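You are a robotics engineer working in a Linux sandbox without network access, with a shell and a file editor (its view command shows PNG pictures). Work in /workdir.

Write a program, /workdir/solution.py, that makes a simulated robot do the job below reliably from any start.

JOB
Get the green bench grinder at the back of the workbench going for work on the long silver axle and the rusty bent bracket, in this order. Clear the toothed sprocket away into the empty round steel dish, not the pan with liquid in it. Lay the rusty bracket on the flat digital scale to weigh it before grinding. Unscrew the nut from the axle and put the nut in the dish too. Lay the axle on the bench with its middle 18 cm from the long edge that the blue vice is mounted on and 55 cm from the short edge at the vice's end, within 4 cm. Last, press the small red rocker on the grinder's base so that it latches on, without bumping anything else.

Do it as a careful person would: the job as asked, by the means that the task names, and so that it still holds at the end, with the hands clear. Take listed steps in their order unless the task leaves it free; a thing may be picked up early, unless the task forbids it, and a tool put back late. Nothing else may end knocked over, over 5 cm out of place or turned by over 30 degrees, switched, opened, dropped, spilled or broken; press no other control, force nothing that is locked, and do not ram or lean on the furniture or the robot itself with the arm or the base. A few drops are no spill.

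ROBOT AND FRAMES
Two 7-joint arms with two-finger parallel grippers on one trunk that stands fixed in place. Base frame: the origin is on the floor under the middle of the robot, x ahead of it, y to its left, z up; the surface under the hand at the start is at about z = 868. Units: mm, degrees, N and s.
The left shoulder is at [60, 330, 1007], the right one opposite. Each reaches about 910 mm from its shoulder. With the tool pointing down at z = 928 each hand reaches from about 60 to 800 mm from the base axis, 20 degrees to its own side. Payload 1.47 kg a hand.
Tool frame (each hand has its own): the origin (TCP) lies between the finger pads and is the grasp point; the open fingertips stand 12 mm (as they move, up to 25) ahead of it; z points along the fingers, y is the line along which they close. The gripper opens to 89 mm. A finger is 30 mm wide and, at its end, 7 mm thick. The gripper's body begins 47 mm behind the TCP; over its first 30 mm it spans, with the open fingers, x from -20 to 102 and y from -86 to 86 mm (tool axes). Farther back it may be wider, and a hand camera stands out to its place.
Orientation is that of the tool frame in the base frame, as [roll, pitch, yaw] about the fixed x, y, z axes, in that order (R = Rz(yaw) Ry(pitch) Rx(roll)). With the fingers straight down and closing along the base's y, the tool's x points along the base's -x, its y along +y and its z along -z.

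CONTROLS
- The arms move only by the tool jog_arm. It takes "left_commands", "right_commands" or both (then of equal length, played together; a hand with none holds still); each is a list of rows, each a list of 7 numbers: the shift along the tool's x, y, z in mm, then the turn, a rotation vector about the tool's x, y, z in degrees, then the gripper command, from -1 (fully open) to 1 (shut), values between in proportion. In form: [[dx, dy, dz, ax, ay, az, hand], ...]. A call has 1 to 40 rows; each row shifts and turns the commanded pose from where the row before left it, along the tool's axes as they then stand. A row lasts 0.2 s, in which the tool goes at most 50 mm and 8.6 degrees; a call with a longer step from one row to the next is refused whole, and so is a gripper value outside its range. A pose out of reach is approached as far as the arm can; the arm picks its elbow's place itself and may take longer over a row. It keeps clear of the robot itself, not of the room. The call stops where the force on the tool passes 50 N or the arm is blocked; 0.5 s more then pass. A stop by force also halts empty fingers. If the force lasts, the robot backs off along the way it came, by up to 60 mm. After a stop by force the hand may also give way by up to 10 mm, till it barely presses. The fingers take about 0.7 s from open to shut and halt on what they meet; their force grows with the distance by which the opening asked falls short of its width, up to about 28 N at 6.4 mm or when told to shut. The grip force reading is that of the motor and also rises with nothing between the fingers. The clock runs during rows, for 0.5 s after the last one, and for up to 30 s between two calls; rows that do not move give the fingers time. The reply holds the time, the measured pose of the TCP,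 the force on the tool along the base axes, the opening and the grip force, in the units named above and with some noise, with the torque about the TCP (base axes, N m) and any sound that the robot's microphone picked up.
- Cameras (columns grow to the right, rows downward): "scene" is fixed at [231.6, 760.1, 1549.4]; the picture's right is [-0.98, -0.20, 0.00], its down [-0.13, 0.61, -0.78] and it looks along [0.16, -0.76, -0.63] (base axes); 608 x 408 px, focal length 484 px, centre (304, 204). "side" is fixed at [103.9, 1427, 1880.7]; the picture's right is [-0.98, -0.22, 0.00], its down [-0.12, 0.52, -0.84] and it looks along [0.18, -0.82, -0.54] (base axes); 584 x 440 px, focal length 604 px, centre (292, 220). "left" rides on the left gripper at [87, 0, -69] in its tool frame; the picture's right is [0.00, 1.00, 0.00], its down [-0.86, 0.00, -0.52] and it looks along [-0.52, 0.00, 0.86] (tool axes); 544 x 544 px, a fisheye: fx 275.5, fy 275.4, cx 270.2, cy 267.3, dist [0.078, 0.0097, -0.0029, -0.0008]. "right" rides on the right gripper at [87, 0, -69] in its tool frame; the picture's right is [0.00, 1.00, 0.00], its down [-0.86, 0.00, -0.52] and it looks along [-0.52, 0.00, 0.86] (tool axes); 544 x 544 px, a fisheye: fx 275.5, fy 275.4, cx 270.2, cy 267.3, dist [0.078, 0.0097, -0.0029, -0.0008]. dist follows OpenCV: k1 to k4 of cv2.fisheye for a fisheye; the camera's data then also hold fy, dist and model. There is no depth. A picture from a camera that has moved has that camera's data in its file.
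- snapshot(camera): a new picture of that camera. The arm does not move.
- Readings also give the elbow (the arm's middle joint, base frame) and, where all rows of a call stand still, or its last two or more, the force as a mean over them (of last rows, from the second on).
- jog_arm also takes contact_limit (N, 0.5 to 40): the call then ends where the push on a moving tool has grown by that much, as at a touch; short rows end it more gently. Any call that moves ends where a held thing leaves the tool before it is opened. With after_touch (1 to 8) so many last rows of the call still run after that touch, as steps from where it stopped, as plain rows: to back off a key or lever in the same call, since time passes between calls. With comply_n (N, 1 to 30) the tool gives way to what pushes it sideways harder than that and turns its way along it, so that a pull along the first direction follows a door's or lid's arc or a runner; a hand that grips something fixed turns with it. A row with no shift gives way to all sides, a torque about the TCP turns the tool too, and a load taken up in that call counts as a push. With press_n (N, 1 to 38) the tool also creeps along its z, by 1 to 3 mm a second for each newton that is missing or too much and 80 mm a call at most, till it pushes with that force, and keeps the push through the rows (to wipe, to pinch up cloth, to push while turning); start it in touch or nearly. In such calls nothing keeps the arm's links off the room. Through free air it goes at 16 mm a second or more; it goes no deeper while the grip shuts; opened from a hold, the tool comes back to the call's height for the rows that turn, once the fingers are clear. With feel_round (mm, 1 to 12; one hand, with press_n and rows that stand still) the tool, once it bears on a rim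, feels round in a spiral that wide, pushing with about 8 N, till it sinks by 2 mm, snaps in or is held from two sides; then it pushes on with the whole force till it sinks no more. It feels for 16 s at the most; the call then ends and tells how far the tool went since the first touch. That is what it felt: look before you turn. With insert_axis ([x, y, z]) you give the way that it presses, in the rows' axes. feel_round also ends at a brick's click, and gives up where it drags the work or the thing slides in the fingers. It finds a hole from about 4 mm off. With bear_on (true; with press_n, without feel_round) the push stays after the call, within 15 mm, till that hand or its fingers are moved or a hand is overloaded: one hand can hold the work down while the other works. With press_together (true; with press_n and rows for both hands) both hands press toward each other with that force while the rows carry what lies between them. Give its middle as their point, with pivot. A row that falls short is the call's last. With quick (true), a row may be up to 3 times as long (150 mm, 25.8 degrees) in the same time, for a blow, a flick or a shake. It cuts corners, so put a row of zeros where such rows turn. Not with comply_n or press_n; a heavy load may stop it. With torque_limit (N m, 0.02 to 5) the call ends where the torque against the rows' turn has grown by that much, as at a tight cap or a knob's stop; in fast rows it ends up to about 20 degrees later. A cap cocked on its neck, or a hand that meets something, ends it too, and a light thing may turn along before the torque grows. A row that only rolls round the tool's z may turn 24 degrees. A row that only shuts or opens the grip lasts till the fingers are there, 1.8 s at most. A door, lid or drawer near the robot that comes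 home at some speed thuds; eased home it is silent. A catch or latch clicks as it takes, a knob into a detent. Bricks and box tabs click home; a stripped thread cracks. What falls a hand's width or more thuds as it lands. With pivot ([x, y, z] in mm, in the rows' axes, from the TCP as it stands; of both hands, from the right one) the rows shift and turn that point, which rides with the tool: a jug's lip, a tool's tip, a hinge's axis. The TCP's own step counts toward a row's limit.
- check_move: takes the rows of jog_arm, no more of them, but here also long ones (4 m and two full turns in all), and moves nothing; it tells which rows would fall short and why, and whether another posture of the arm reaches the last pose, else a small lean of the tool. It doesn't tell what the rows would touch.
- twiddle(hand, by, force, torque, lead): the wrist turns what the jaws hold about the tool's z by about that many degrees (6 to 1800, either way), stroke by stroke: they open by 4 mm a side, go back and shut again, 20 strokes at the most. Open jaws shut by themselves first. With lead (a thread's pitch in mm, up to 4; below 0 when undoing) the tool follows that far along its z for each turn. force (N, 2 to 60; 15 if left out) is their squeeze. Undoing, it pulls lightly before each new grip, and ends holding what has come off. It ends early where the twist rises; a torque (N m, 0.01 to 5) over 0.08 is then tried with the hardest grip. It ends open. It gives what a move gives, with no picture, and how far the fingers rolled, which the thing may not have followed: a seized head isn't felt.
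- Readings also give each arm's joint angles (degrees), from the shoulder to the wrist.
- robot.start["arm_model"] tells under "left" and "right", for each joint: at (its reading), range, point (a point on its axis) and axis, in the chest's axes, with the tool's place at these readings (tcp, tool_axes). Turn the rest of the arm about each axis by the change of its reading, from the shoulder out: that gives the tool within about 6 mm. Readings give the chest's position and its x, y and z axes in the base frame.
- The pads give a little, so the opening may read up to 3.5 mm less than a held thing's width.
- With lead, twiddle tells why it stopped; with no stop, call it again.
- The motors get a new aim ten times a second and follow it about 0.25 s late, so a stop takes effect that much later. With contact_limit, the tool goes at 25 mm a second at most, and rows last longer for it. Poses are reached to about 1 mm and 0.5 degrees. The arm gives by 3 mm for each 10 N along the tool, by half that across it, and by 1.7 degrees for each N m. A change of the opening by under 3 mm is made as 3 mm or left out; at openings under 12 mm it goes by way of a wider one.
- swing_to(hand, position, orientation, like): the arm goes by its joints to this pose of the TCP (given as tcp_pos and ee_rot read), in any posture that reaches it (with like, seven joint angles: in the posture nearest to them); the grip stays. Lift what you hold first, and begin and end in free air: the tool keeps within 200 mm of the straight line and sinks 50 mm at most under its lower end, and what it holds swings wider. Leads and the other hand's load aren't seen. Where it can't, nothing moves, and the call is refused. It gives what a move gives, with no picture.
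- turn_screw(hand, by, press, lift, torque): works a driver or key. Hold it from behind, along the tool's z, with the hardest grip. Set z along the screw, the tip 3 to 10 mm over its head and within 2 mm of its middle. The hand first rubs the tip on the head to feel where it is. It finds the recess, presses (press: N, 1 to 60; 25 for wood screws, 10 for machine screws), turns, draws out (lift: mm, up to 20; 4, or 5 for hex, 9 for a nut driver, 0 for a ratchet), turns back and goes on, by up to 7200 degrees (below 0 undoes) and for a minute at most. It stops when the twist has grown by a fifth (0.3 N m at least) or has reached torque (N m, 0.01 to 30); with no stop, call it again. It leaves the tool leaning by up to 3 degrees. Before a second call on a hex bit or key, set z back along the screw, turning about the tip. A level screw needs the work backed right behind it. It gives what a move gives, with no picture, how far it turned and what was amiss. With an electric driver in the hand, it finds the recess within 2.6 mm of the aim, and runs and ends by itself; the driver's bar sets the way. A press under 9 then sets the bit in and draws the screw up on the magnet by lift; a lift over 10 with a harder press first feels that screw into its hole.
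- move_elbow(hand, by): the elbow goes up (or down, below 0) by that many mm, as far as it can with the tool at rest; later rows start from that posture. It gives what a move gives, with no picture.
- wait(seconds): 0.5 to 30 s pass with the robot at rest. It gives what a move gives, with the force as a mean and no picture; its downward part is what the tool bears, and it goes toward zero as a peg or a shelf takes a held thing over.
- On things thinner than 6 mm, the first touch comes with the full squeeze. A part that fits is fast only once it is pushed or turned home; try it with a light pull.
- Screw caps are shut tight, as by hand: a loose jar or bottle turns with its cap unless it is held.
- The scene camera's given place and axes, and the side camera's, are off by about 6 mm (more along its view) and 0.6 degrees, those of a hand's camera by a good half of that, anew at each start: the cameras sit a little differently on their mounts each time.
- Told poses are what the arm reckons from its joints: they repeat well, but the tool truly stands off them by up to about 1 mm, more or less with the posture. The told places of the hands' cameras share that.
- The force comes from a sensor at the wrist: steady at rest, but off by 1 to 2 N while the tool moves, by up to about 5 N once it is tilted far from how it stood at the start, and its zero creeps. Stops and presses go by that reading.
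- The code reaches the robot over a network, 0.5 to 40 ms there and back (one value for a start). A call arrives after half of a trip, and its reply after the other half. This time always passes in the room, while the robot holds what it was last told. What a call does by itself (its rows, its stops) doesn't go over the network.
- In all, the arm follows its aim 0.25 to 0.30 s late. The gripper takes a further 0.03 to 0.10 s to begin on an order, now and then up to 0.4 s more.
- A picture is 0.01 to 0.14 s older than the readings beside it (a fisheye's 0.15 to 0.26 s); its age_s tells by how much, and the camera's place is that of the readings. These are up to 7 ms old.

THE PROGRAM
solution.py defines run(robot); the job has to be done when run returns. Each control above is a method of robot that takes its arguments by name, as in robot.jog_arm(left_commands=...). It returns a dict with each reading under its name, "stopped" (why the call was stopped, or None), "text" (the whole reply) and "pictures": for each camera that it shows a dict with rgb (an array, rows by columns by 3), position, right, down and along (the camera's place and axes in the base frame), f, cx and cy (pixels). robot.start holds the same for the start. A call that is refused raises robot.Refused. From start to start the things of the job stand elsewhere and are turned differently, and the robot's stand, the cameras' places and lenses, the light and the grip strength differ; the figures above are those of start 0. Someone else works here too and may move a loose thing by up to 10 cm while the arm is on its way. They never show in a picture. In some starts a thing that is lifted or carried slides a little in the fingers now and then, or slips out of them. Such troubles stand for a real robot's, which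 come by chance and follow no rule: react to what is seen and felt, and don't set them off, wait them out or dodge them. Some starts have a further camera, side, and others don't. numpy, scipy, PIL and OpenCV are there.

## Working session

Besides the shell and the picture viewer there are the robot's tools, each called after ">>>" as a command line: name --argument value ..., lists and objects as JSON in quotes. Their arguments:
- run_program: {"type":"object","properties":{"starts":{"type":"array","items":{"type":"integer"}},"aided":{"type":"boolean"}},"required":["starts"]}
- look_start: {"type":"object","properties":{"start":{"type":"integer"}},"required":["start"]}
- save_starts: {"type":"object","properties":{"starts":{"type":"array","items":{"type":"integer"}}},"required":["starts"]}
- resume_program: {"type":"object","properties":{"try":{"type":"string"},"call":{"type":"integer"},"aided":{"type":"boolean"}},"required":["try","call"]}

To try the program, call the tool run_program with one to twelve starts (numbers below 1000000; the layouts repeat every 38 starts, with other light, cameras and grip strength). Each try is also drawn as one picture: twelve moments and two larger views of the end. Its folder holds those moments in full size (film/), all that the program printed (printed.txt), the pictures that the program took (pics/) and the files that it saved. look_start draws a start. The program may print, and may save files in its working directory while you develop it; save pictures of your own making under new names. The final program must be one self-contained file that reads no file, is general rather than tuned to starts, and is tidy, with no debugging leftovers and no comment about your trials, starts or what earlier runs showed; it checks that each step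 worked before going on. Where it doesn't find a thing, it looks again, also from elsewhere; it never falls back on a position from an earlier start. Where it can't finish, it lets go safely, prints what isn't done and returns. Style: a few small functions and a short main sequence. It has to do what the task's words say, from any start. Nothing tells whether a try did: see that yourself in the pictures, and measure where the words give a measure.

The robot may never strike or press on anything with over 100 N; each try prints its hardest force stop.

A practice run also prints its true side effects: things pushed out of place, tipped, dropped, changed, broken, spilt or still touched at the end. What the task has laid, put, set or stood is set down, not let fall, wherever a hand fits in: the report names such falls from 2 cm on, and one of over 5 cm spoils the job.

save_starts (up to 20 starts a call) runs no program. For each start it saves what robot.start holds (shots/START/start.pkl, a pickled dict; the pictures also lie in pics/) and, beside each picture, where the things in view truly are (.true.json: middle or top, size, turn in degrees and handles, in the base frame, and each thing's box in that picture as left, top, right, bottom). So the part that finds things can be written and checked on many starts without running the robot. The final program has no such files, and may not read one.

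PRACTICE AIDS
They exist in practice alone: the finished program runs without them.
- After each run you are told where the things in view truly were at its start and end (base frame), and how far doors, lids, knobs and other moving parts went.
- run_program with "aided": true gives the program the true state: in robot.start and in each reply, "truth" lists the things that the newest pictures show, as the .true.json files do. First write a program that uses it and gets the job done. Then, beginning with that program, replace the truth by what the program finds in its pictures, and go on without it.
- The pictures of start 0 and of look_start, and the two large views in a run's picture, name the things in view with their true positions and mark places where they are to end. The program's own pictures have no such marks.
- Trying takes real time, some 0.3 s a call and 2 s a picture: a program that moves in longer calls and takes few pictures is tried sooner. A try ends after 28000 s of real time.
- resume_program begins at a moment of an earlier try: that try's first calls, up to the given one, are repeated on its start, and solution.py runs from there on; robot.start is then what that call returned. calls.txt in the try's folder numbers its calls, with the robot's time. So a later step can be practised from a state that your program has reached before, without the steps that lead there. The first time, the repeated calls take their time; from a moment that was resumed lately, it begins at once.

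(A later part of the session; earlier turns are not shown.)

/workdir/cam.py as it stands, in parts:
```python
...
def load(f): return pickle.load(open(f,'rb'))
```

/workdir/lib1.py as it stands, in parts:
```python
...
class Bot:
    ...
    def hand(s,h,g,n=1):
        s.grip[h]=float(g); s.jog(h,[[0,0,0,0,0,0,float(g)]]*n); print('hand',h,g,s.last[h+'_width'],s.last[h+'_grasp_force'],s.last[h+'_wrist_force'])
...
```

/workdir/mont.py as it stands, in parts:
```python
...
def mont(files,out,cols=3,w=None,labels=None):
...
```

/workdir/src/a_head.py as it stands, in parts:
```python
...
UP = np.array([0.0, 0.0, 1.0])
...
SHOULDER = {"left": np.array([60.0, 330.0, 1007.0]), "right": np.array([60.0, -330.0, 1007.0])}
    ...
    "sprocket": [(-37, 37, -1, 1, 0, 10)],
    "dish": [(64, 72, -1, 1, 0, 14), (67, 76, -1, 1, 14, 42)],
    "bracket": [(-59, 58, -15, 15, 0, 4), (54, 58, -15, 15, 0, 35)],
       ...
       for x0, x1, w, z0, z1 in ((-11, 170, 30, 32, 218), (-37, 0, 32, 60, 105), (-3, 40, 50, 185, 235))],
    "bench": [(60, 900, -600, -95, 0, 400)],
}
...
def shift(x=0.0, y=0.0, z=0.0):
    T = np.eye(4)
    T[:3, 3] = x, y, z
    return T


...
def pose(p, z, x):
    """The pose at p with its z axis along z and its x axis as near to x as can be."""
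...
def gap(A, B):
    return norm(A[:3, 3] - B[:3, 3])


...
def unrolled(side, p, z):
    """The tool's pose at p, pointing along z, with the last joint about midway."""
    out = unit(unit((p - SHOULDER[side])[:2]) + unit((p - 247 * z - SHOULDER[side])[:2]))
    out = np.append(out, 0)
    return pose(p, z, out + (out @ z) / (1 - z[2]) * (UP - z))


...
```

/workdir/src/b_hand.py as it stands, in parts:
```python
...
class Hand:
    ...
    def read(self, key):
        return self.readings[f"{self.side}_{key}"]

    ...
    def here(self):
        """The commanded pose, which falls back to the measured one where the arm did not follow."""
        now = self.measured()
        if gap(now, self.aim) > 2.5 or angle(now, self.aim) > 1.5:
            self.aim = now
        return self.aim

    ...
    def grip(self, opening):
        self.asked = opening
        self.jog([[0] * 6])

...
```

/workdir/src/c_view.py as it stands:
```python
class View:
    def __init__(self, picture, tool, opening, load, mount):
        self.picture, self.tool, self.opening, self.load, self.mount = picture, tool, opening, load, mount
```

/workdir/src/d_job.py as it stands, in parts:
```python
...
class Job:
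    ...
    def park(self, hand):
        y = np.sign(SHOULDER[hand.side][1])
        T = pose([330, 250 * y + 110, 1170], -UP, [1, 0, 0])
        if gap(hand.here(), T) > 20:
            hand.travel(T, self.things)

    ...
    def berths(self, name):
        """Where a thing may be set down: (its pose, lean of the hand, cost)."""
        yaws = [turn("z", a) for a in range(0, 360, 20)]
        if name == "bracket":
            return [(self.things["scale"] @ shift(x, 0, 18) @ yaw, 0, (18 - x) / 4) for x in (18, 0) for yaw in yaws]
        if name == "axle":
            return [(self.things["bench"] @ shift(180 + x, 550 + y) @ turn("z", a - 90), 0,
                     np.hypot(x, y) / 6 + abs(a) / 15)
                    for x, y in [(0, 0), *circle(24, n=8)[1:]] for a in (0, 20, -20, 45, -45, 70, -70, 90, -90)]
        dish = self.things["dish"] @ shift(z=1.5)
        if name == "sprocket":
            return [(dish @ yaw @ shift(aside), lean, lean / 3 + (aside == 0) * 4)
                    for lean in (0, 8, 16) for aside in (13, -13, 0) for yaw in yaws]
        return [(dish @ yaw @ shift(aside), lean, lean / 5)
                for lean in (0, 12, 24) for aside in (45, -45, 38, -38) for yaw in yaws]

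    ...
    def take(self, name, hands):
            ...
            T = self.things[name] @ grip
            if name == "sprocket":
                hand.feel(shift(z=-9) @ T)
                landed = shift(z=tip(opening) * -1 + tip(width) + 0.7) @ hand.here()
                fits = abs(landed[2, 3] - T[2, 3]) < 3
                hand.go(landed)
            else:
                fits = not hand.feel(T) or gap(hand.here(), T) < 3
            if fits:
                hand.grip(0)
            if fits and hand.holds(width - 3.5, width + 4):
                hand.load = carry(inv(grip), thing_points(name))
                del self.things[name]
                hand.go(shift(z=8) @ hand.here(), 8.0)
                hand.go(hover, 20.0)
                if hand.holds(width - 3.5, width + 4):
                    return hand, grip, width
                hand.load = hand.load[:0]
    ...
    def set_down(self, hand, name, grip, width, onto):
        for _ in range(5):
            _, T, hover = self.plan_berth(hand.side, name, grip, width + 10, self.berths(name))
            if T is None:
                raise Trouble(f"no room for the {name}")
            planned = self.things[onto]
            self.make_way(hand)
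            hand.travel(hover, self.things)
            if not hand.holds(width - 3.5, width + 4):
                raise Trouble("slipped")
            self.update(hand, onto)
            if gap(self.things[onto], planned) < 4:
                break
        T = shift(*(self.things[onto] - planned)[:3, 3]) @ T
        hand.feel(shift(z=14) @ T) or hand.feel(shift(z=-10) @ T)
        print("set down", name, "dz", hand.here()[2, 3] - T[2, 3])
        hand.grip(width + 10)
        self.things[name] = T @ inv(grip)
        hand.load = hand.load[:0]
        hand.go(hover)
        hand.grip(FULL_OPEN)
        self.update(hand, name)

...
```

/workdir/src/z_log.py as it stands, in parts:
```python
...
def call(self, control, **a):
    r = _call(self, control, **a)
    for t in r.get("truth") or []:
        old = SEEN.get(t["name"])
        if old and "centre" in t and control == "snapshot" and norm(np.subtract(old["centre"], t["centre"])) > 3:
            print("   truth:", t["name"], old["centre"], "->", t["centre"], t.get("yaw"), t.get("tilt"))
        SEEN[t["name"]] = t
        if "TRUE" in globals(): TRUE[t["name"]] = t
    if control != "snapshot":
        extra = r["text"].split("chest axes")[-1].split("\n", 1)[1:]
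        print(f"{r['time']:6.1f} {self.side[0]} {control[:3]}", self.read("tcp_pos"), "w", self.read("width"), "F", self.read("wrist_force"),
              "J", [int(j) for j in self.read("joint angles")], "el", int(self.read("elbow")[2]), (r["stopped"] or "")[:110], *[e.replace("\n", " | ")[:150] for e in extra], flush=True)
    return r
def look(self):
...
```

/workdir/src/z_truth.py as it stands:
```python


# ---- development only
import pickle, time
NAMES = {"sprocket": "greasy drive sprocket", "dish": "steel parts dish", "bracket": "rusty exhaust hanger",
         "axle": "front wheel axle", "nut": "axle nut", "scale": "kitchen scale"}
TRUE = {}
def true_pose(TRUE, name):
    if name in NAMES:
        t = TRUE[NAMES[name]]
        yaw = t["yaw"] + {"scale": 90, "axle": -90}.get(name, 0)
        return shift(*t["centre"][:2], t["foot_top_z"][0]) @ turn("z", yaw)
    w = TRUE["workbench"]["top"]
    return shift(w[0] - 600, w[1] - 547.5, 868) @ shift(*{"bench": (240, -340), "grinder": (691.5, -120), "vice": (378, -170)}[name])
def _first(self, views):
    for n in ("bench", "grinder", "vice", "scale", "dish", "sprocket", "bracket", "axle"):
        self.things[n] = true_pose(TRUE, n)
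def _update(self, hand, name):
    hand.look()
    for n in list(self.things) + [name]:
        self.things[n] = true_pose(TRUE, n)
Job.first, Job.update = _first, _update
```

```bash
cd /workdir; head -60 runs/007_start0/printed.txt | cut -c1-260
```

```text
   5.2 l jog [329.4, 360.6, 1169.8] w 88.8 F [0.0, 0.1, -0.1] J [-5, -35, 0, 114, 0, 100, -6] el 1275 
  10.1 r jog [400.2, -229.8, 1150.2] w 88.8 F [-0.2, -0.5, -0.6] J [16, -41, 3, 130, -6, 68, 20] el 1262 
   look 0 right ['survey', 'run', 'run']
  12.3 r jog [560.5, -69.5, 1150.6] w 88.8 F [-0.1, 0.2, 0.3] J [17, 1, 15, 93, -14, 65, 36] el 1299 
   look 1 right ['survey', 'run', 'run']
  14.9 r jog [419.4, -100.6, 1129.9] w 88.8 F [0.1, -0.1, -0.2] J [19, -9, 11, 99, 1, 89, -48] el 1303 
   look 2 right ['survey', 'run', 'run']
  17.7 r jog [330.3, -140.3, 1169.8] w 88.8 F [0.2, -0.3, -0.2] J [9, -26, 17, 107, 7, 98, 26] el 1292 
  19.0 l jog [400.0, 370.0, 1149.5] w 88.8 F [-0.5, 0.5, 0.1] J [-5, -44, -2, 132, 1, 68, -7] el 1253 
   look 3 left ['survey', 'run', 'run']
  21.7 l jog [560.5, 130.0, 1149.6] w 88.8 F [-0.8, 1.3, 0.4] J [-1, -5, 25, 100, -8, 62, 27] el 1303 
   look 4 left ['survey', 'run', 'run']
  24.3 l jog [419.2, 140.4, 1129.6] w 88.8 F [-0.2, 0.4, 0.1] J [7, -13, 17, 103, 4, 89, -54] el 1304 
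   look 5 left ['survey', 'run', 'run']
  25.8 l jog [419.8, 140.5, 1129.5] w 88.8 F [0.2, 0.1, -0.1] J [6, -13, 17, 103, 4, 89, -54] el 1304 
  27.9 l jog [393.1, 301.8, 991.5] w 88.8 F [0.2, 0.3, -0.2] J [-10, -28, 12, 138, 6, 69, -18] el 1289 
   look 6 left ['_update', 'take', 'run']
  33.3 l jog [393.3, 301.3, 880.3] w 88.8 F [-0.4, -0.5, 1.1] J [-9, -19, 14, 151, 6, 47, -17] el 1300 stopped in row 23 (left hand): the force on the tool changed by as much as was asked; the commanded pose now l stopped in row 23 (left hand): the force on th
  34.0 l jog [392.7, 301.5, 886.4] w 88.8 F [0.0, 0.0, -0.1] J [-9, -20, 14, 151, 6, 49, -17] el 1298 
  35.7 l jog [392.8, 301.6, 886.4] w 73.5 F [0.3, 0.2, -0.2] J [-9, -20, 14, 151, 6, 49, -17] el 1299 
  36.6 l jog [393.2, 301.9, 894.3] w 73.5 F [0.1, 0.0, -1.9] J [-9, -21, 13, 150, 6, 50, -17] el 1297 
  38.2 l jog [392.1, 301.4, 992.0] w 73.5 F [0.2, 0.0, -2.0] J [-8, -28, 11, 138, 6, 69, -17] el 1288 
  41.4 l jog [427.1, -22.6, 992.4] w 73.5 F [0.0, -0.1, -1.6] J [10, 8, 35, 104, -5, 68, 0] el 1290 
   look 7 left ['_update', 'set_down', 'run']
  45.8 l jog [427.9, -22.0, 901.1] w 73.5 F [0.1, -0.1, -1.7] J [11, 13, 34, 113, -9, 55, 3] el 1280 
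  46.7 l jog [428.1, -22.0, 900.4] w 73.5 F [0.2, 0.1, -0.9] J [11, 13, 33, 113, -9, 55, 3] el 1281 stopped in row 2 (left hand): the force on the tool changed by as much as was asked; the commanded pose now li stopped in row 2 (left hand): the force on the to
set down sprocket dz 12.154545454545428
  47.7 l jog [428.1, -21.9, 900.5] w 82.0 F [-0.1, 0.2, 0.0] J [11, 13, 34, 114, -9, 55, 3] el 1281 
  49.0 l jog [427.4, -21.0, 994.2] w 82.0 F [0.0, 0.1, 0.1] J [10, 7, 34, 104, -4, 68, 0] el 1292 
  49.9 l jog [427.3, -21.4, 992.7] w 88.8 F [0.0, 0.1, -0.1] J [11, 7, 34, 105, -4, 68, 0] el 1292 
   look 8 left ['_update', 'set_down', 'run']
  52.7 l jog [427.3, -21.4, 992.8] w 34.0 F [0.0, 0.1, -0.1] J [11, 7, 34, 105, -4, 68, 0] el 1292 
  54.3 l jog [459.0, -92.9, 999.9] w 34.0 F [0.2, 0.2, -0.2] J [17, 25, 37, 83, -15, 76, -25] el 1253 
   look 9 left ['_update', 'take', 'run']
  55.2 l jog [459.9, -94.6, 997.3] w 34.0 F [0.4, 0.0, 0.2] J [17, 25, 37, 83, -16, 76, -25] el 1253 
  56.4 l jog [460.0, -94.7, 997.2] w 0.0 F [0.1, 0.0, 0.0] J [17, 25, 37, 83, -16, 76, -26] el 1253 
  57.3 l jog [460.0, -94.7, 997.2] w 34.0 F [0.2, 0.0, 0.0] J [17, 25, 37, 83, -16, 76, -26] el 1253 
  58.0 l jog [460.0, -94.7, 997.2] w 34.0 F [0.2, 0.1, 0.1] J [17, 25, 37, 83, -16, 76, -26] el 1253 
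   look 10 left ['_update', 'take', 'run']
  60.2 l jog [460.0, -94.6, 997.2] w 34.0 F [0.1, -0.1, 0.2] J [17, 25, 37, 83, -16, 76, -26] el 1253 
  61.0 l jog [460.0, -94.7, 997.2] w 34.0 F [0.1, 0.2, 0.0] J [17, 25, 37, 83, -16, 76, -26] el 1253 
   look 11 left ['_update', 'take', 'run']
  61.7 l jog [460.0, -94.6, 997.2] w 34.0 F [0.2, 0.0, -0.1] J [17, 25, 37, 83, -16, 76, -26] el 1253 
  62.9 l jog [460.0, -94.6, 997.2] w 0.0 F [0.3, 0.0, 0.0] J [17, 25, 37, 83, -16, 76, -26] el 1253 
  64.0 l jog [460.0, -94.7, 997.2] w 34.0 F [0.2, 0.1, 0.1] J [17, 25, 37, 83, -16, 76, -26] el 1253 
  64.7 l jog [460.0, -94.7, 997.2] w 34.0 F [0.2, 0.1, 0.1] J [17, 25, 37, 83, -16, 76, -26] el 1253 
   look 12 left ['_update', 'take', 'run']
  66.9 l jog [460.0, -94.6, 997.2] w 34.0 F [0.3, 0.2, 0.1] J [17, 25, 37, 83, -16, 76, -26] el 1253 
  67.7 l jog [460.0, -94.7, 997.2] w 34.0 F [0.2, 0.0, 0.1] J [17, 25, 37, 83, -16, 76, -26] el 1253 
   look 13 left ['_update', 'take', 'run']
  68.4 l jog [460.0, -94.7, 997.2] w 34.0 F [0.0, 0.0, 0.2] J [17, 25, 37, 83, -16, 76, -26] el 1253 
  69.5 l jog [460.0, -94.6, 997.2] w 0.0 F [0.2, 0.0, 0.3] J [17, 25, 37, 83, -16, 76, -26] el 1253 
  70.7 l jog [460.0, -94.6, 997.2] w 34.0 F [0.2, 0.0, 0.2] J [17, 25, 37, 83, -16, 76, -26] el 1253 
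  71.4 l jog [460.0, -94.6, 997.2] w 34.0 F [0.3, 0.1, 0.2] J [17, 25, 37, 83, -16, 76, -26] el 1253 
   look 14 left ['_update', 'take', 'run']
  73.6 l jog [460.0, -94.7, 997.2] w 34.0 F [0.2, 0.1, 0.2] J [17, 25, 37, 83, -16, 76, -26] el 1253 
  74.3 l jog [460.0, -94.6, 997.2] w 34.0 F [0.1, 0.0, 0.1] J [17, 25, 37, 83, -16, 76, -26] el 1253 
   look 15 left ['_update', 'take', 'run']
  75.1 l jog [460.0, -94.7, 997.2] w 34.0 F [0.1, -0.1, 0.3] J [17, 25, 37, 83, -16, 76, -26] el 1253 
  76.2 l jog [460.0, -94.7, 997.2] w 0.0 F [0.0, 0.0, 0.0] J [17, 25, 37, 83, -16, 76, -26] el 1253 
```

View /workdir/runs/007_start0/film.png

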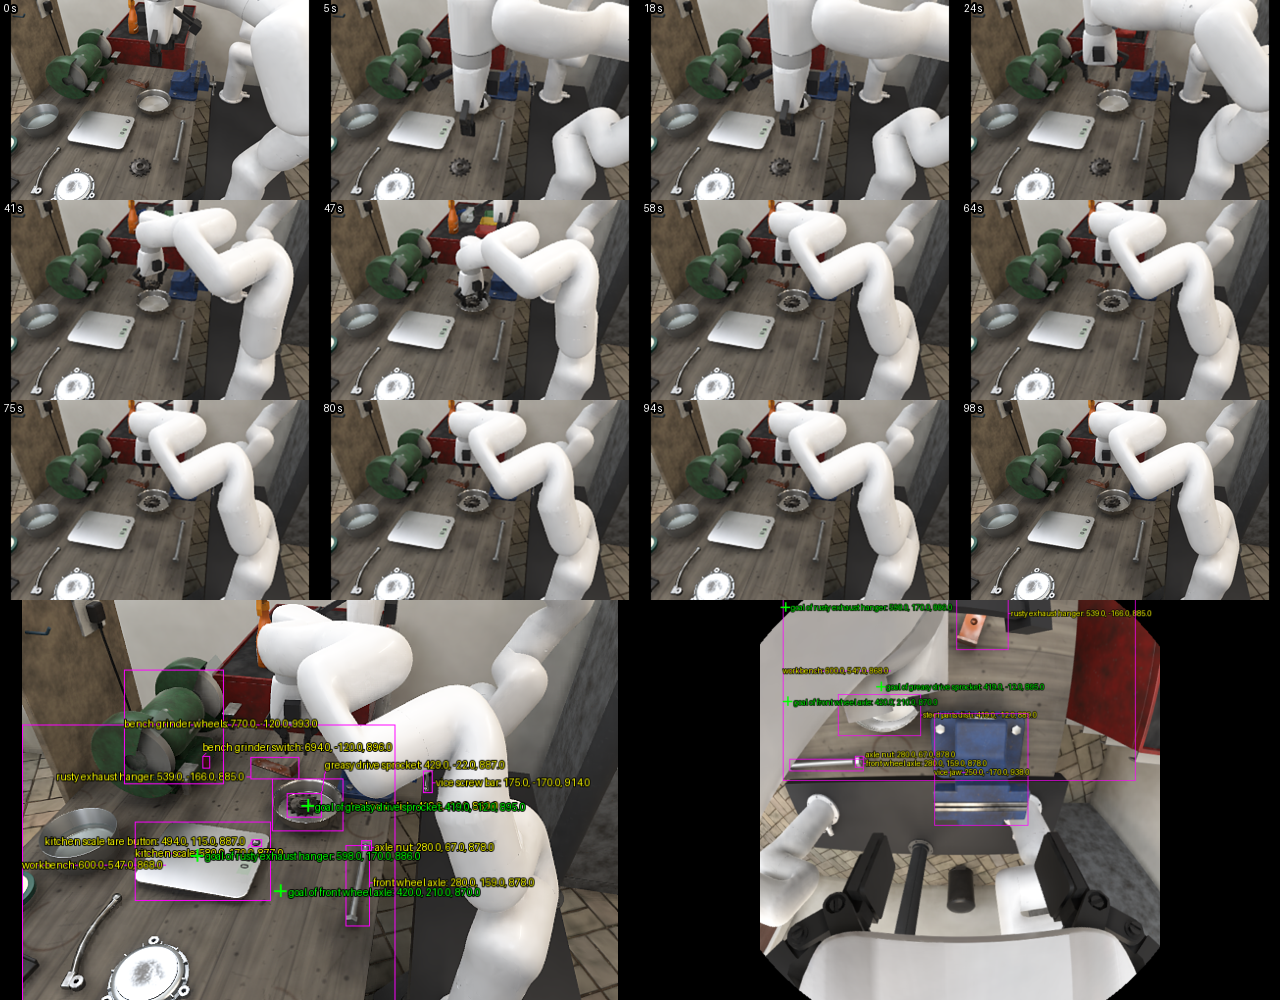

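```bash
cd /workdir; cat >> cam.py <<'E'
def shots(run):
    d=pickle.load(open(run+'/shots.pkl','rb'))
    for s in d['shots']: s['picture']['rgb']=cv2.imdecode(s['png'],1)
    return d
E
python3 -c "
from cam import *; from mont import *
d=shots('runs/007_start0')['shots']
mont([d[k]['picture']['rgb'][...,::-1].copy() for k in (0,1,2,3,4,5,6,7,8)],'v/a.png',3,labels=range(9))
print(d[8]['truth']['greasy drive sprocket'])
"
```

```text
{'name': 'greasy drive sprocket', 'centre': [429.0, -22.0, 887.0], 'size': [75.0, 74.0, 10.0], 'yaw': 133.0, 'tilt': 0, 'foot_top_z': [882.0, 892.0]}
```

View /workdir/v/a.png

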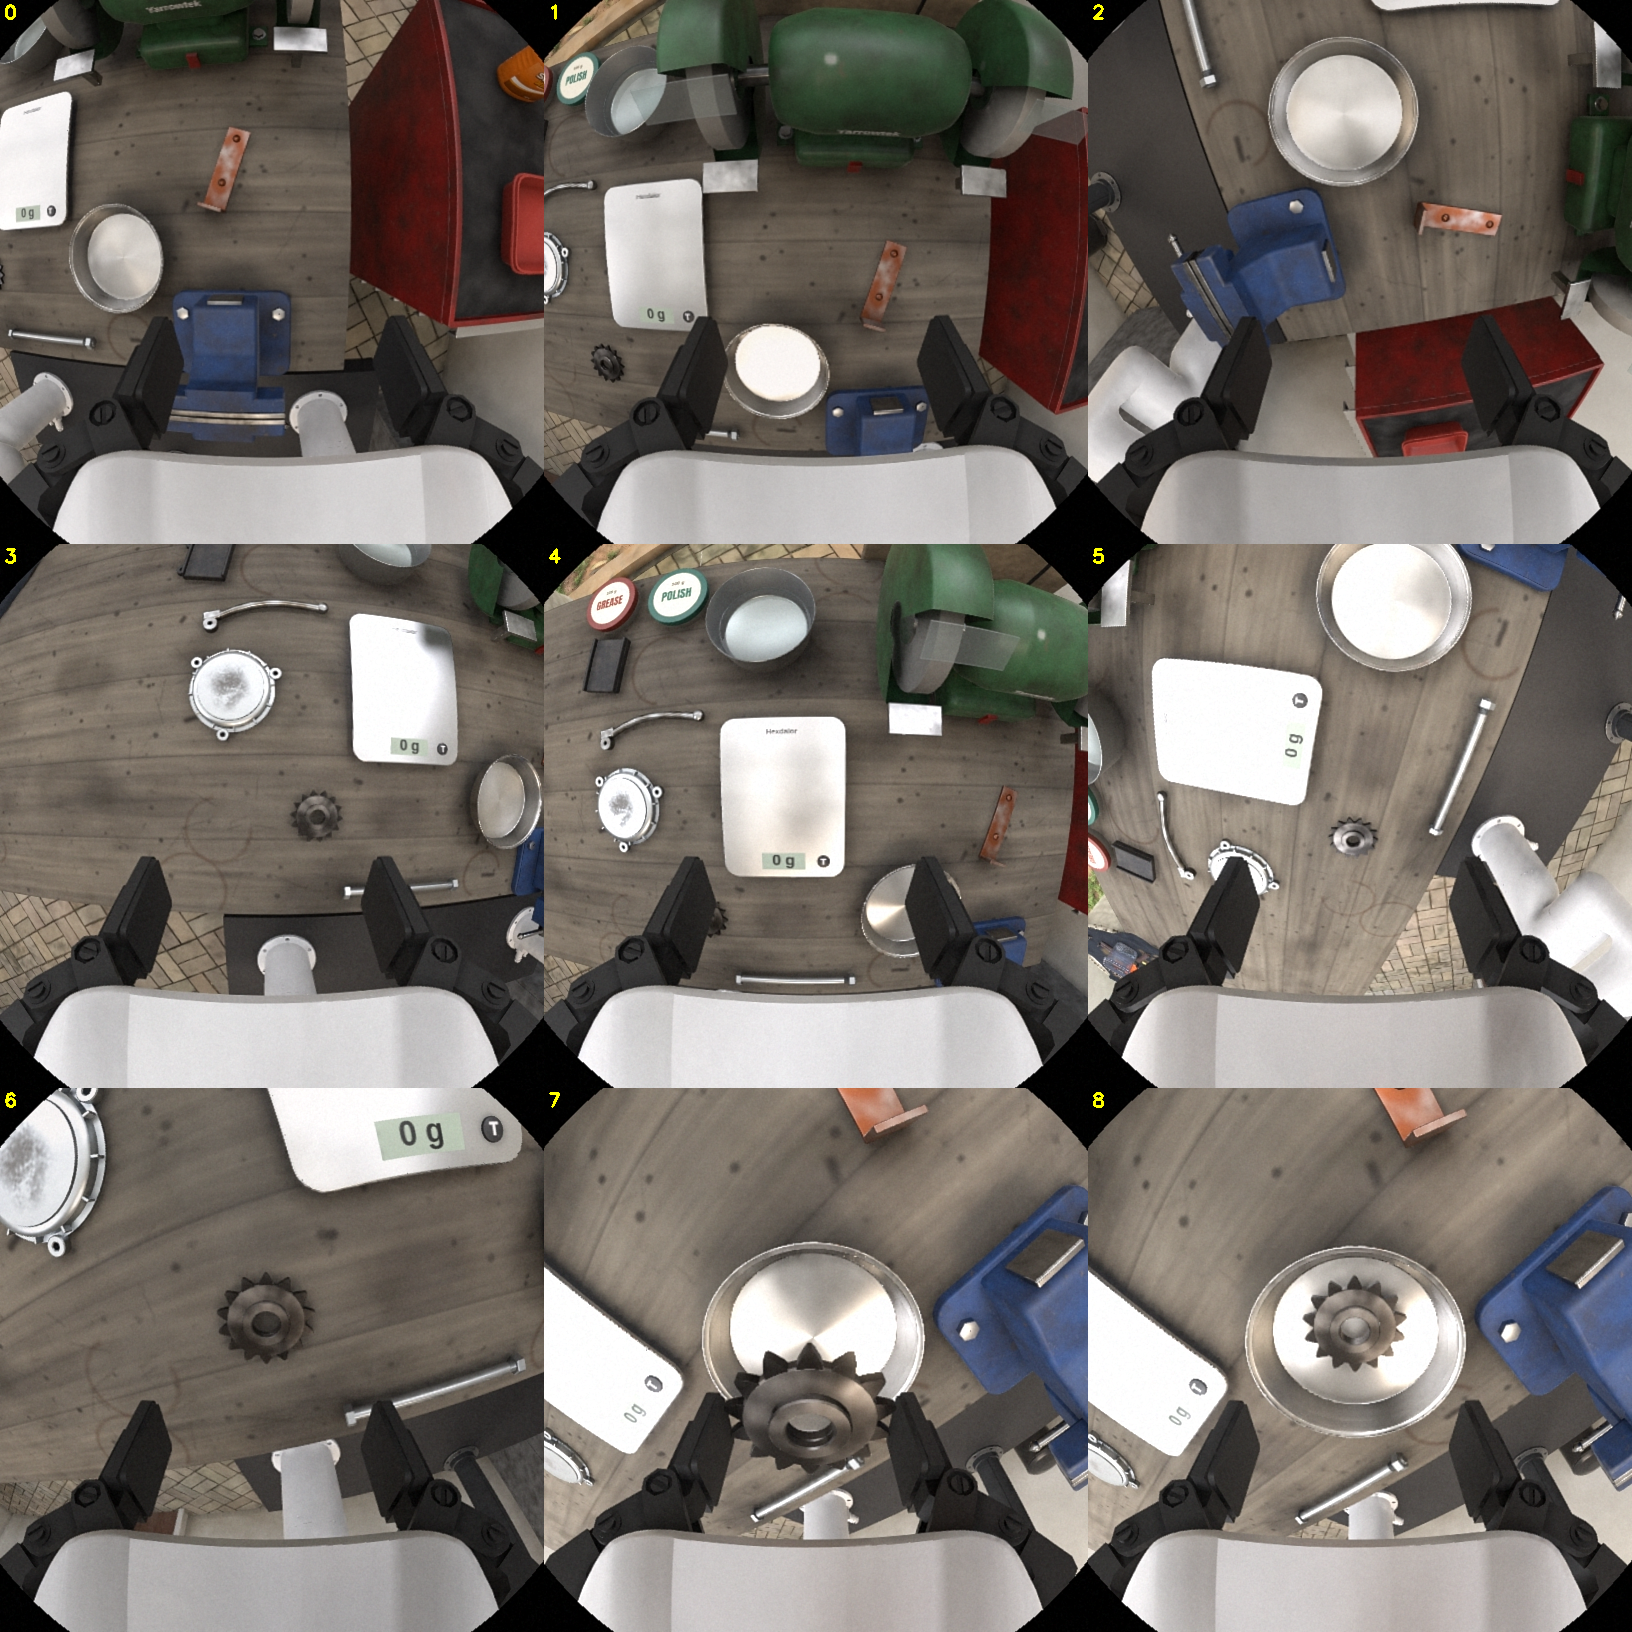

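```bash
cd /workdir; python3 - <<'E'
d=open('src/d_job.py').read()
d=d.replace('''        y = np.sign(SHOULDER[hand.side][1])
        T = pose([330, 250 * y + 110, 1170], -UP, [1, 0, 0])''','''        out = np.sign(SHOULDER[hand.side][1])
        T = unrolled(hand.side, np.array([230, 520 * out, 1190]), -UP)''')
d=d.replace("shift(z=1.5)","shift(z=14)")
d=d.replace('''            if fits:
                hand.grip(0)''','''            fits = fits and gap(hand.here(), T) < 5
            if fits:
                hand.grip(0)''')
open('src/d_job.py','w').write(d)
a=open('src/a_head.py').read()
a=a.replace('"dish": [(64, 72, -1, 1, 0, 14), (67, 76, -1, 1, 14, 42)]','"dish": [(64, 73, -1, 1, 0, 26), (68, 76, -1, 1, 26, 42)]')
a=a.replace('"bench": [(60, 900, -600, -95, 0, 400)]','"bench": [(90, 900, -600, -95, 0, 125), (220, 900, -600, -120, 0, 400)]')
open('src/a_head.py','w').write(a)
z=open('src/z_log.py').read()
z=z.replace('''(r["stopped"] or "")[:110], *[e.replace("\\n", " | ")[:150] for e in extra]''','''*[e.replace("\\n", " | ").replace("the force on the tool changed by as much as was asked; the commanded pose now lies on the row's line, as far along as the tool got","TOUCH")[:250] for e in extra]''')
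open('src/z_log.py','w').write(z)
E
cat src/a_head.py src/b_hand.py src/c_view.py src/d_job.py src/z_truth.py src/z_log.py > solution.py
```

```text
(no output)
```

>>> run_program --starts '[0]' --aided true

```text
start 0: the program ran to its end; ended at 437 s after 106 calls; force stops 0; side effects: none; picture: runs/008_start0/film.png
truly, at the start (base frame, mm): greasy drive sprocket middle [393.0, 301.0, 873.0], turned 163.0 degrees; steel parts dish middle [419.0, -12.0, 889.0], turned 173.0 degrees; rusty exhaust hanger middle [539.0, -166.0, 885.0], turned 162.0 degrees; kitchen scale pan top [598.0, 170.0, 886.0], turned -90.0 degrees; front wheel axle middle [280.0, 159.0, 878.0], turned 0.0 degrees; workbench top [600.0, 547.0, 868.0], turned -90.0 degrees; bench grinder switch middle [694.0, -120.0, 896.0], turned to -7.0 degrees (shut -7.0, open 7.0); vice jaw middle [250.0, -170.0, 938.0], slid to 0.0 (shut 0.0, open 80.0); vice screw bar middle [175.0, -170.0, 914.0], turned to 0.0 degrees (shut 0.0, open 200.0); axle nut middle [280.0, 67.0, 878.0], turned 0.0 degrees; kitchen scale tare button middle [494.0, 115.0, 887.0], slid to -0.0 (shut 0.0, open 2.0); kitchen scale middle [580.0, 170.0, 877.0], turned -90.0 degrees; bench grinder wheels middle [770.0, -120.0, 993.0], turned to 0.0 degrees (shut 0.0, open 180.0)
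truly, at the end (base frame, mm): greasy drive sprocket middle [429.0, -22.0, 887.0], turned 133.0 degrees; steel parts dish middle [419.0, -12.0, 889.0], turned 173.0 degrees; rusty exhaust hanger middle [600.0, 172.0, 903.0], turned -100.0 degrees; kitchen scale pan top [598.0, 170.0, 886.0], turned -90.0 degrees; front wheel axle middle [419.0, 211.0, 876.0], turned 0.0 degrees; workbench top [600.0, 547.0, 868.0], turned -90.0 degrees; bench grinder switch middle [694.0, -120.0, 896.0], turned to 7.0 degrees (shut -7.0, open 7.0); red sorting tray middle [470.0, -570.0, 978.0], turned -90.0 degrees; yellow sorting tray middle [470.0, -705.0, 978.0], turned -86.0 degrees; vice jaw middle [250.0, -170.0, 938.0], slid to 0.0 (shut 0.0, open 80.0); degreaser spray bottle trigger middle [670.0, -529.0, 1140.0], turned to -0.0 degrees (shut 0.0, open 20.0)
truly, parts that move: bench grinder switch turns from -7 (shut) to 7 (open) degrees: -7 at the start, -7 to 7 on the way, 7 at the end; vice jaw slides from 0 (shut) to 80 (open) mm: 0 at the start, 0 to 0 on the way, 0 at the end; vice screw bar turns from 0 (shut) to 200 (open) degrees: 0 at the start, 0 to 0 on the way, 0 at the end; kitchen scale tare button slides from 0 (shut) to 2 (open) mm: -0 at the start, -0 to -0 on the way, -0 at the end; bench grinder wheels turns from 0 (shut) to 180 (open) degrees: 0 at the start, 0 to 16113.4 on the way, 16113.4 at the end; degreaser spray bottle trigger turns from 0 (shut) to 20 (open) degrees: -0 at the start, -0 to -0 on the way, -0 at the end
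.3, 0.2, -0.2] J [24, 22, -4, 107, -16, 26, -146] el 1258
[664.9, -120.3, 902.8] [-0.3, 0.2, -0.2] 
 422.5 r jog [666.7, -121.1, 902.8] w 0.0 F [-0.5, 0.1, -0.1] J [24, 22, -4, 107, -16, 26, -146] el 1258
[666.7, -121.1, 902.8] [-0.5, 0.1, -0.1] 
 423.2 r jog [667.0, -121.0, 902.8] w 0.0 F [-2.6, -0.4, 0.4] J [24, 22, -4, 107, -16, 26, -146] el 1258
[667.0, -121.0, 902.8] [-2.6, -0.4, 0.4] 
 423.9 r jog [667.2, -121.0, 902.9] w 0.0 F [-5.9, -1.3, 1.2] J [24, 22, -4, 107, -16, 27, -146] el 1257
[667.2, -121.0, 902.9] [-5.9, -1.3, 1.2] 
 424.7 r jog [667.2, -121.0, 902.8] w 0.0 F [-5.9, -1.3, 1.3] J [24, 22, -4, 107, -16, 27, -146] el 1257
[667.2, -121.0, 902.8] [-5.9, -1.3, 1.3] 
 425.4 r jog [669.0, -120.4, 903.0] w 0.0 F [-3.7, -0.8, 0.1] J [24, 23, -4, 106, -16, 27, -146] el 1256 heard: click
[669.0, -120.4, 903.0] [-3.7, -0.8, 0.1] 
heard: click
 426.1 r jog [669.0, -120.5, 903.1] w 0.0 F [-5.8, -0.7, 0.2] J [24, 23, -4, 106, -15, 27, -146] el 1256
[669.0, -120.5, 903.1] [-5.8, -0.7, 0.2] 
 426.9 r jog [669.1, -120.4, 903.1] w 0.0 F [-9.1, -1.7, 2.1] J [24, 23, -4, 106, -15, 27, -146] el 1256
[669.1, -120.4, 903.1] [-9.1, -1.7, 2.1] 
 427.6 r jog [669.1, -120.4, 903.2] w 0.0 F [-10.8, -2.1, 1.8] J [24, 23, -4, 106, -15, 27, -146] el 1256
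[669.1, -120.4, 903.2] [-10.8, -2.1, 1.8] 
 428.3 r jog [665.0, -120.4, 904.0] w 0.0 F [-0.3, 0.0, 0.1] J [24, 22, -4, 108, -16, 25, -145] el 1259
   look 20 right ['press', 'run', 'run']
 429.9 r jog [661.5, -120.1, 1008.6] w 0.0 F [-0.2, 0.4, -0.1] J [23, 14, -1, 100, -13, 41, -150] el 1278
   look 21 right ['press', 'run', 'run']
 437.4 r jog [229.4, -520.1, 1191.1] w 0.0 F [-0.4, -0.6, 0.1] J [-31, -37, -9, 111, -5, 105, 8] el 1271
time: 437.4
left_tcp_pos: [229.7, 520.1, 1190.6]
left_ee_rot: [179.9, -0.2, 48.4]
left_wrist_force: [-0.1, 0.3, 0.0]
left_moment: [-0.04, -0.03, -0.01]
left_width: 88.5
left_grasp_force: 0.1
left_joint angles: [-14.6, -39.8, -17.3, 111.1, -11.5, 106.8, 17.0]
left_elbow: [-87.9, 308.1, 1263.9]
right_tcp_pos: [229.4, -520.1, 1191.1]
right_ee_rot: [-179.9, -0.1, -48.2]
right_wrist_force: [-0.4, -0.6, 0.1]
right_moment: [0.09, -0.04, 0.0]
right_width: 0.0
right_grasp_force: 23.0
right_joint angles: [-31.3, -37.3, -9.1, 111.3, -5.6, 105.5, 8.2]
right_elbow: [-61.0, -266.0, 1271.1]
right joints allow a turn about the tool's z of: [260.0, -270.0]
chest position: [-0.1, 0.1, 1007.0]
chest axes: [[1.0, 0.0, 0.0], [0.0, 1.0, -0.0001], [0.0, 0.0001, 1.0]]
real time 572.4019114971161 cpu 6.791233569
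```

```bash
cd /workdir; sed -n 28,125p runs/008_start0/printed.txt | cut -c1-230
```

```text
  53.5 l jog [428.2, -22.1, 901.2] w 82.0 F [0.1, 0.2, 0.1] J [4, 15, 42, 113, -12, 55, 6] el 1279
  55.0 l jog [427.1, -21.1, 1005.6] w 82.0 F [-0.2, -0.1, -0.7] J [2, 8, 43, 103, -5, 70, 1] el 1291
  56.0 l jog [427.2, -20.9, 1006.0] w 88.8 F [0.2, 0.2, 0.0] J [2, 8, 43, 103, -5, 70, 1] el 1291
   look 8 left ['_update', 'set_down', 'run']
  58.6 l jog [427.2, -20.9, 1006.0] w 34.0 F [0.0, -0.1, 0.0] J [2, 8, 43, 103, -5, 70, 1] el 1291
  60.7 l jog [485.0, -148.4, 1005.2] w 34.0 F [0.3, 0.4, 0.3] J [24, 43, 45, 58, -28, 88, -46] el 1196
   look 9 left ['_update', 'take', 'run']
  65.7 l jog [485.3, -148.5, 899.7] w 34.0 F [0.2, 0.0, 0.0] J [19, 45, 45, 74, -31, 72, -43] el 1186
  66.8 l jog [485.3, -148.5, 899.6] w 4.8 F [0.0, -0.2, 0.1] J [19, 45, 45, 74, -31, 72, -43] el 1186
  67.9 l jog [485.3, -148.9, 906.5] w 4.8 F [-0.2, 0.2, -2.3] J [19, 45, 45, 74, -31, 73, -43] el 1187
  69.5 l jog [484.2, -149.1, 1004.1] w 4.8 F [0.1, -0.2, -2.0] J [23, 42, 45, 60, -28, 87, -46] el 1197
  73.8 l jog [588.2, 115.0, 1022.4] w 4.8 F [0.2, 0.0, -1.5] J [-4, 21, 33, 84, -11, 78, 19] el 1264
   look 10 left ['_update', 'set_down', 'run']
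  78.2 l jog [588.4, 114.8, 931.2] w 4.8 F [0.0, -0.1, -1.9] J [-6, 24, 34, 95, -14, 64, 21] el 1256
  79.7 l jog [588.7, 114.5, 917.7] w 4.8 F [0.1, 0.1, -1.3] J [-6, 25, 33, 96, -15, 62, 22] el 1254 stopped in row 5 (left hand): TOUCH
set down bracket dz -0.2999999999999545
  80.6 l jog [588.8, 114.5, 917.8] w 14.0 F [0.1, -0.1, 0.1] J [-6, 25, 33, 96, -15, 62, 22] el 1254
  82.1 l jog [587.3, 115.5, 1022.8] w 14.0 F [0.2, 0.0, -0.1] J [-5, 21, 34, 84, -12, 78, 19] el 1264
  83.5 l jog [587.4, 115.4, 1023.2] w 88.5 F [0.1, 0.1, 0.1] J [-5, 21, 34, 84, -12, 78, 19] el 1264
   look 11 left ['_update', 'set_down', 'run']
  84.7 l jog [587.4, 115.4, 1023.2] w 45.2 F [0.1, 0.0, 0.1] J [-5, 21, 34, 84, -12, 78, 19] el 1264
  88.3 l jog [279.0, 158.8, 998.8] w 45.2 F [0.3, 0.0, 0.4] J [-6, -49, 32, 144, 24, 80, 102] el 1230
   look 12 left ['_update', 'take', 'run']
  93.3 l jog [279.2, 158.9, 893.3] w 45.2 F [0.0, 0.0, 0.0] J [-4, -44, 41, 158, 32, 61, 101] el 1243
  94.4 l jog [279.1, 158.9, 893.3] w 12.0 F [-0.3, -0.1, 0.1] J [-4, -44, 41, 158, 32, 61, 101] el 1243
  95.4 l jog [279.5, 159.2, 900.8] w 12.0 F [-0.4, 0.1, -1.7] J [-4, -45, 41, 157, 31, 63, 101] el 1241
  96.9 l jog [278.7, 159.9, 998.1] w 12.0 F [0.2, -0.1, -1.8] J [-6, -49, 32, 145, 24, 80, 102] el 1230
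  98.8 l jog [429.6, 125.1, 1023.4] w 11.5 F [-1.0, -0.2, -2.3] J [-8, -19, 19, 132, 44, 67, 81] el 1300
  99.9 r jog [230.6, -519.9, 1191.0] w 48.5 F [-0.3, -0.1, 0.2] J [-22, -38, -13, 110, -8, 106, 12] el 1269
 105.1 r jog [431.1, -22.1, 1108.4] w 48.5 F [-0.7, 0.4, -0.1] J [10, -16, 8, 126, 62, 64, -7] el 1302
   look 13 right ['unscrew', 'run', 'run']
 108.4 r jog [429.5, 28.0, 1070.5] w 48.5 F [-0.5, 0.3, 0.1] J [13, -11, 13, 127, 66, 55, -8] el 1304
 170.9 r twi [428.9, 23.6, 1075.3] w 29.2 F [-0.8, 0.3, 0.0] J [16, -12, 10, 126, 64, 55, -7] el 1304 fingers rolled: -720.0 | strokes: 6
n: [-0.1, 0.0, 1007.0]
chest axes: [[1.0, 0.0, 0.0], [0.0, 1.0, 0.0], [0.0, 0.0, 1.0]]
fingers rolled: -720.0
strokes: 6
 171.6 r jog [428.7, 23.0, 1076.7] w 48.0 F [-0.7, 0.4, 0.3] J [16, -12, 10, 127, 65, 55, -8] el 1304
 233.7 r twi [428.5, 18.4, 1081.1] w 28.8 F [-0.9, 0.2, 0.2] J [17, -12, 8, 127, 64, 55, -8] el 1303 fingers rolled: -720.0 | strokes: 6
n: [-0.1, 0.0, 1007.0]
chest axes: [[1.0, 0.0, 0.0], [0.0, 1.0, 0.0], [0.0, 0.0, 1.0]]
fingers rolled: -720.0
strokes: 6
 235.0 r jog [427.9, 14.9, 1080.5] w 48.0 F [-0.9, 0.3, 0.2] J [17, -13, 8, 127, 64, 56, -8] el 1304
 297.0 r twi [426.4, 10.5, 1084.4] w 29.2 F [-0.7, 0.4, 0.2] J [17, -14, 7, 127, 63, 56, -6] el 1303 fingers rolled: -720.0 | strokes: 6
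n: [-0.1, 0.0, 1007.0]
chest axes: [[1.0, 0.0, 0.0], [0.0, 1.0, 0.0], [0.0, 0.0, 1.0]]
fingers rolled: -720.0
strokes: 6
 298.2 r jog [427.5, 9.6, 1085.3] w 48.0 F [-0.7, 0.3, 0.2] J [17, -14, 7, 127, 63, 57, -6] el 1304
 360.3 r twi [425.5, 1.5, 1090.3] w 18.8 F [-0.8, 0.3, -0.1] J [17, -15, 6, 127, 62, 58, -6] el 1303 fingers rolled: -720.0 | strokes: 6 | stopped: it has come off its thread and is still held
0.0, 1.0, 0.0], [0.0, 0.0, 1.0]]
fingers rolled: -720.0
strokes: 6
stopped: it has come off its thread and is still held
 362.4 r jog [426.0, -31.1, 1113.6] w 18.8 F [-0.7, 0.3, -0.3] J [15, -18, 3, 126, 59, 64, -5] el 1302
 367.7 l jog [229.5, 520.5, 1191.0] w 11.5 F [0.1, 0.0, -1.4] J [-14, -39, -17, 110, -11, 107, 17] el 1265
 371.9 r jog [393.5, 16.0, 1013.4] w 18.8 F [-0.2, 0.1, 0.0] J [27, 0, 18, 108, 0, 71, -86] el 1299
   look 14 right ['_update', 'set_down', 'run']
 376.3 r jog [393.9, 15.8, 921.3] w 18.8 F [-0.4, 0.1, -0.1] J [27, 5, 18, 118, -2, 56, -85] el 1294
 377.8 r jog [393.3, 15.8, 907.2] w 18.8 F [-0.1, 0.0, 0.1] J [27, 6, 18, 120, -2, 54, -85] el 1293 stopped in row 5 (right hand): TOUCH
set down nut dz -0.7909090909090537
 378.7 r jog [393.3, 15.8, 907.1] w 28.8 F [-0.1, 0.1, 0.1] J [27, 6, 18, 120, -2, 54, -85] el 1293
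 380.2 r jog [393.2, 15.4, 1012.8] w 28.8 F [-0.1, 0.3, -0.1] J [27, 0, 19, 108, 0, 70, -86] el 1300
 381.6 r jog [393.2, 15.5, 1013.1] w 88.8 F [-0.2, 0.1, 0.0] J [27, 0, 19, 108, 0, 70, -86] el 1300
   look 15 right ['_update', 'set_down', 'run']
 387.8 r jog [229.5, -521.6, 1188.0] w 88.8 F [-0.3, 0.0, 0.0] J [-32, -37, -8, 112, -5, 104, 7] el 1271
 391.1 l jog [421.5, 210.4, 1001.6] w 11.5 F [0.1, -0.3, -1.2] J [-17, -22, 31, 129, 12, 69, 97] el 1294
   look 16 left ['_update', 'set_down', 'run']
 395.5 l jog [419.5, 210.0, 907.6] w 11.5 F [0.0, -0.2, -1.5] J [-17, -15, 35, 140, 11, 52, 99] el 1300
 397.0 l jog [420.1, 209.7, 893.1] w 11.5 F [0.0, 0.0, 0.1] J [-17, -14, 35, 141, 10, 50, 100] el 1302 stopped in row 5 (left hand): TOUCH
set down axle dz -0.9363636363635806
 398.2 l jog [420.0, 210.9, 893.2] w 21.5 F [0.2, 0.1, 0.8] J [-17, -14, 35, 142, 10, 50, 100] el 1302
 399.7 l jog [419.8, 210.1, 999.0] w 21.5 F [0.2, -0.1, -0.1] J [-16, -22, 30, 130, 11, 69, 98] el 1295
 401.0 l jog [419.9, 210.0, 999.0] w 88.5 F [0.0, -0.1, 0.1] J [-16, -22, 31, 130, 11, 69, 98] el 1295
   look 17 left ['_update', 'set_down', 'run']
 404.4 l jog [229.7, 520.2, 1190.7] w 88.5 F [-0.1, -0.1, 0.3] J [-14, -39, -17, 111, -11, 106, 16] el 1263
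press 8.734246693561788
 406.0 r jog [230.2, -521.0, 1187.6] w 0.0 F [-0.2, 0.1, -0.1] J [-32, -37, -8, 112, -5, 104, 7] el 1271
 413.8 r jog [662.0, -121.3, 1008.5] w 0.0 F [-0.3, -0.3, -0.2] J [25, 14, -4, 100, -12, 41, -151] el 1277
   look 18 right ['press', 'run', 'run']
 418.8 r jog [661.9, -121.0, 902.8] w 0.0 F [-0.3, 0.2, 0.0] J [24, 21, -4, 108, -16, 26, -145] el 1260
   look 19 right ['press', 'run', 'run']
 419.6 r jog [662.9, -120.9, 903.0] w 0.0 F [-0.5, 0.1, -0.2] J [24, 21, -4, 108, -16, 26, -146] el 1259
[662.9, -120.9, 903.0] [-0.5, 0.1, -0.2] 
 420.3 r jog [663.8, -120.3, 902.8] w 0.0 F [-0.3, 0.1, -0.2] J [24, 22, -4, 108, -16, 26, -146] el 1259
[663.8, -120.3, 902.8] [-0.3, 0.1, -0.2] 
 421.0 r jog [664.8, -120.4, 902.8] w 0.0 F [-0.4, 0.1, -0.1] J [24, 22, -4, 107, -16, 26, -146] el 1258
[664.8, -120.4, 902.8] [-0.4, 0.1, -0.1] 
 421.8 r jog [664.9, -120.3, 902.8] w 0.0 F [-0.3, 0.2, -0.2] J [24, 22, -4, 107, -16, 26, -146] el 1258
[664.9, -120.3, 902.8] [-0.3, 0.2, -0.2] 
 422.5 r jog [666.7, -121.1, 902.8] w 0.0 F [-0.5, 0.1, -0.1] J [24, 22, -4, 107, -16, 26, -146] el 1258
[666.7, -121.1, 902.8] [-0.5, 0.1, -0.1] 
 423.2 r jog [667.0, -121.0, 902.8] w 0.0 F [-2.6, -0.4, 0.4] J [24, 22, -4, 107, -16, 26, -146] el 1258
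[667.0, -121.0, 902.8] [-2.6, -0.4, 0.4] 
 423.9 r jog [667.2, -121.0, 902.9] w 0.0 F [-5.9, -1.3, 1.2] J [24, 22, -4, 107, -16, 27, -146] el 1257
[667.2, -121.0, 902.9] [-5.9, -1.3, 1.2] 
 424.7 r jog [667.2, -121.0, 902.8] w 0.0 F [-5.9, -1.3, 1.3] J [24, 22, -4, 107, -16, 27, -146] el 1257
```

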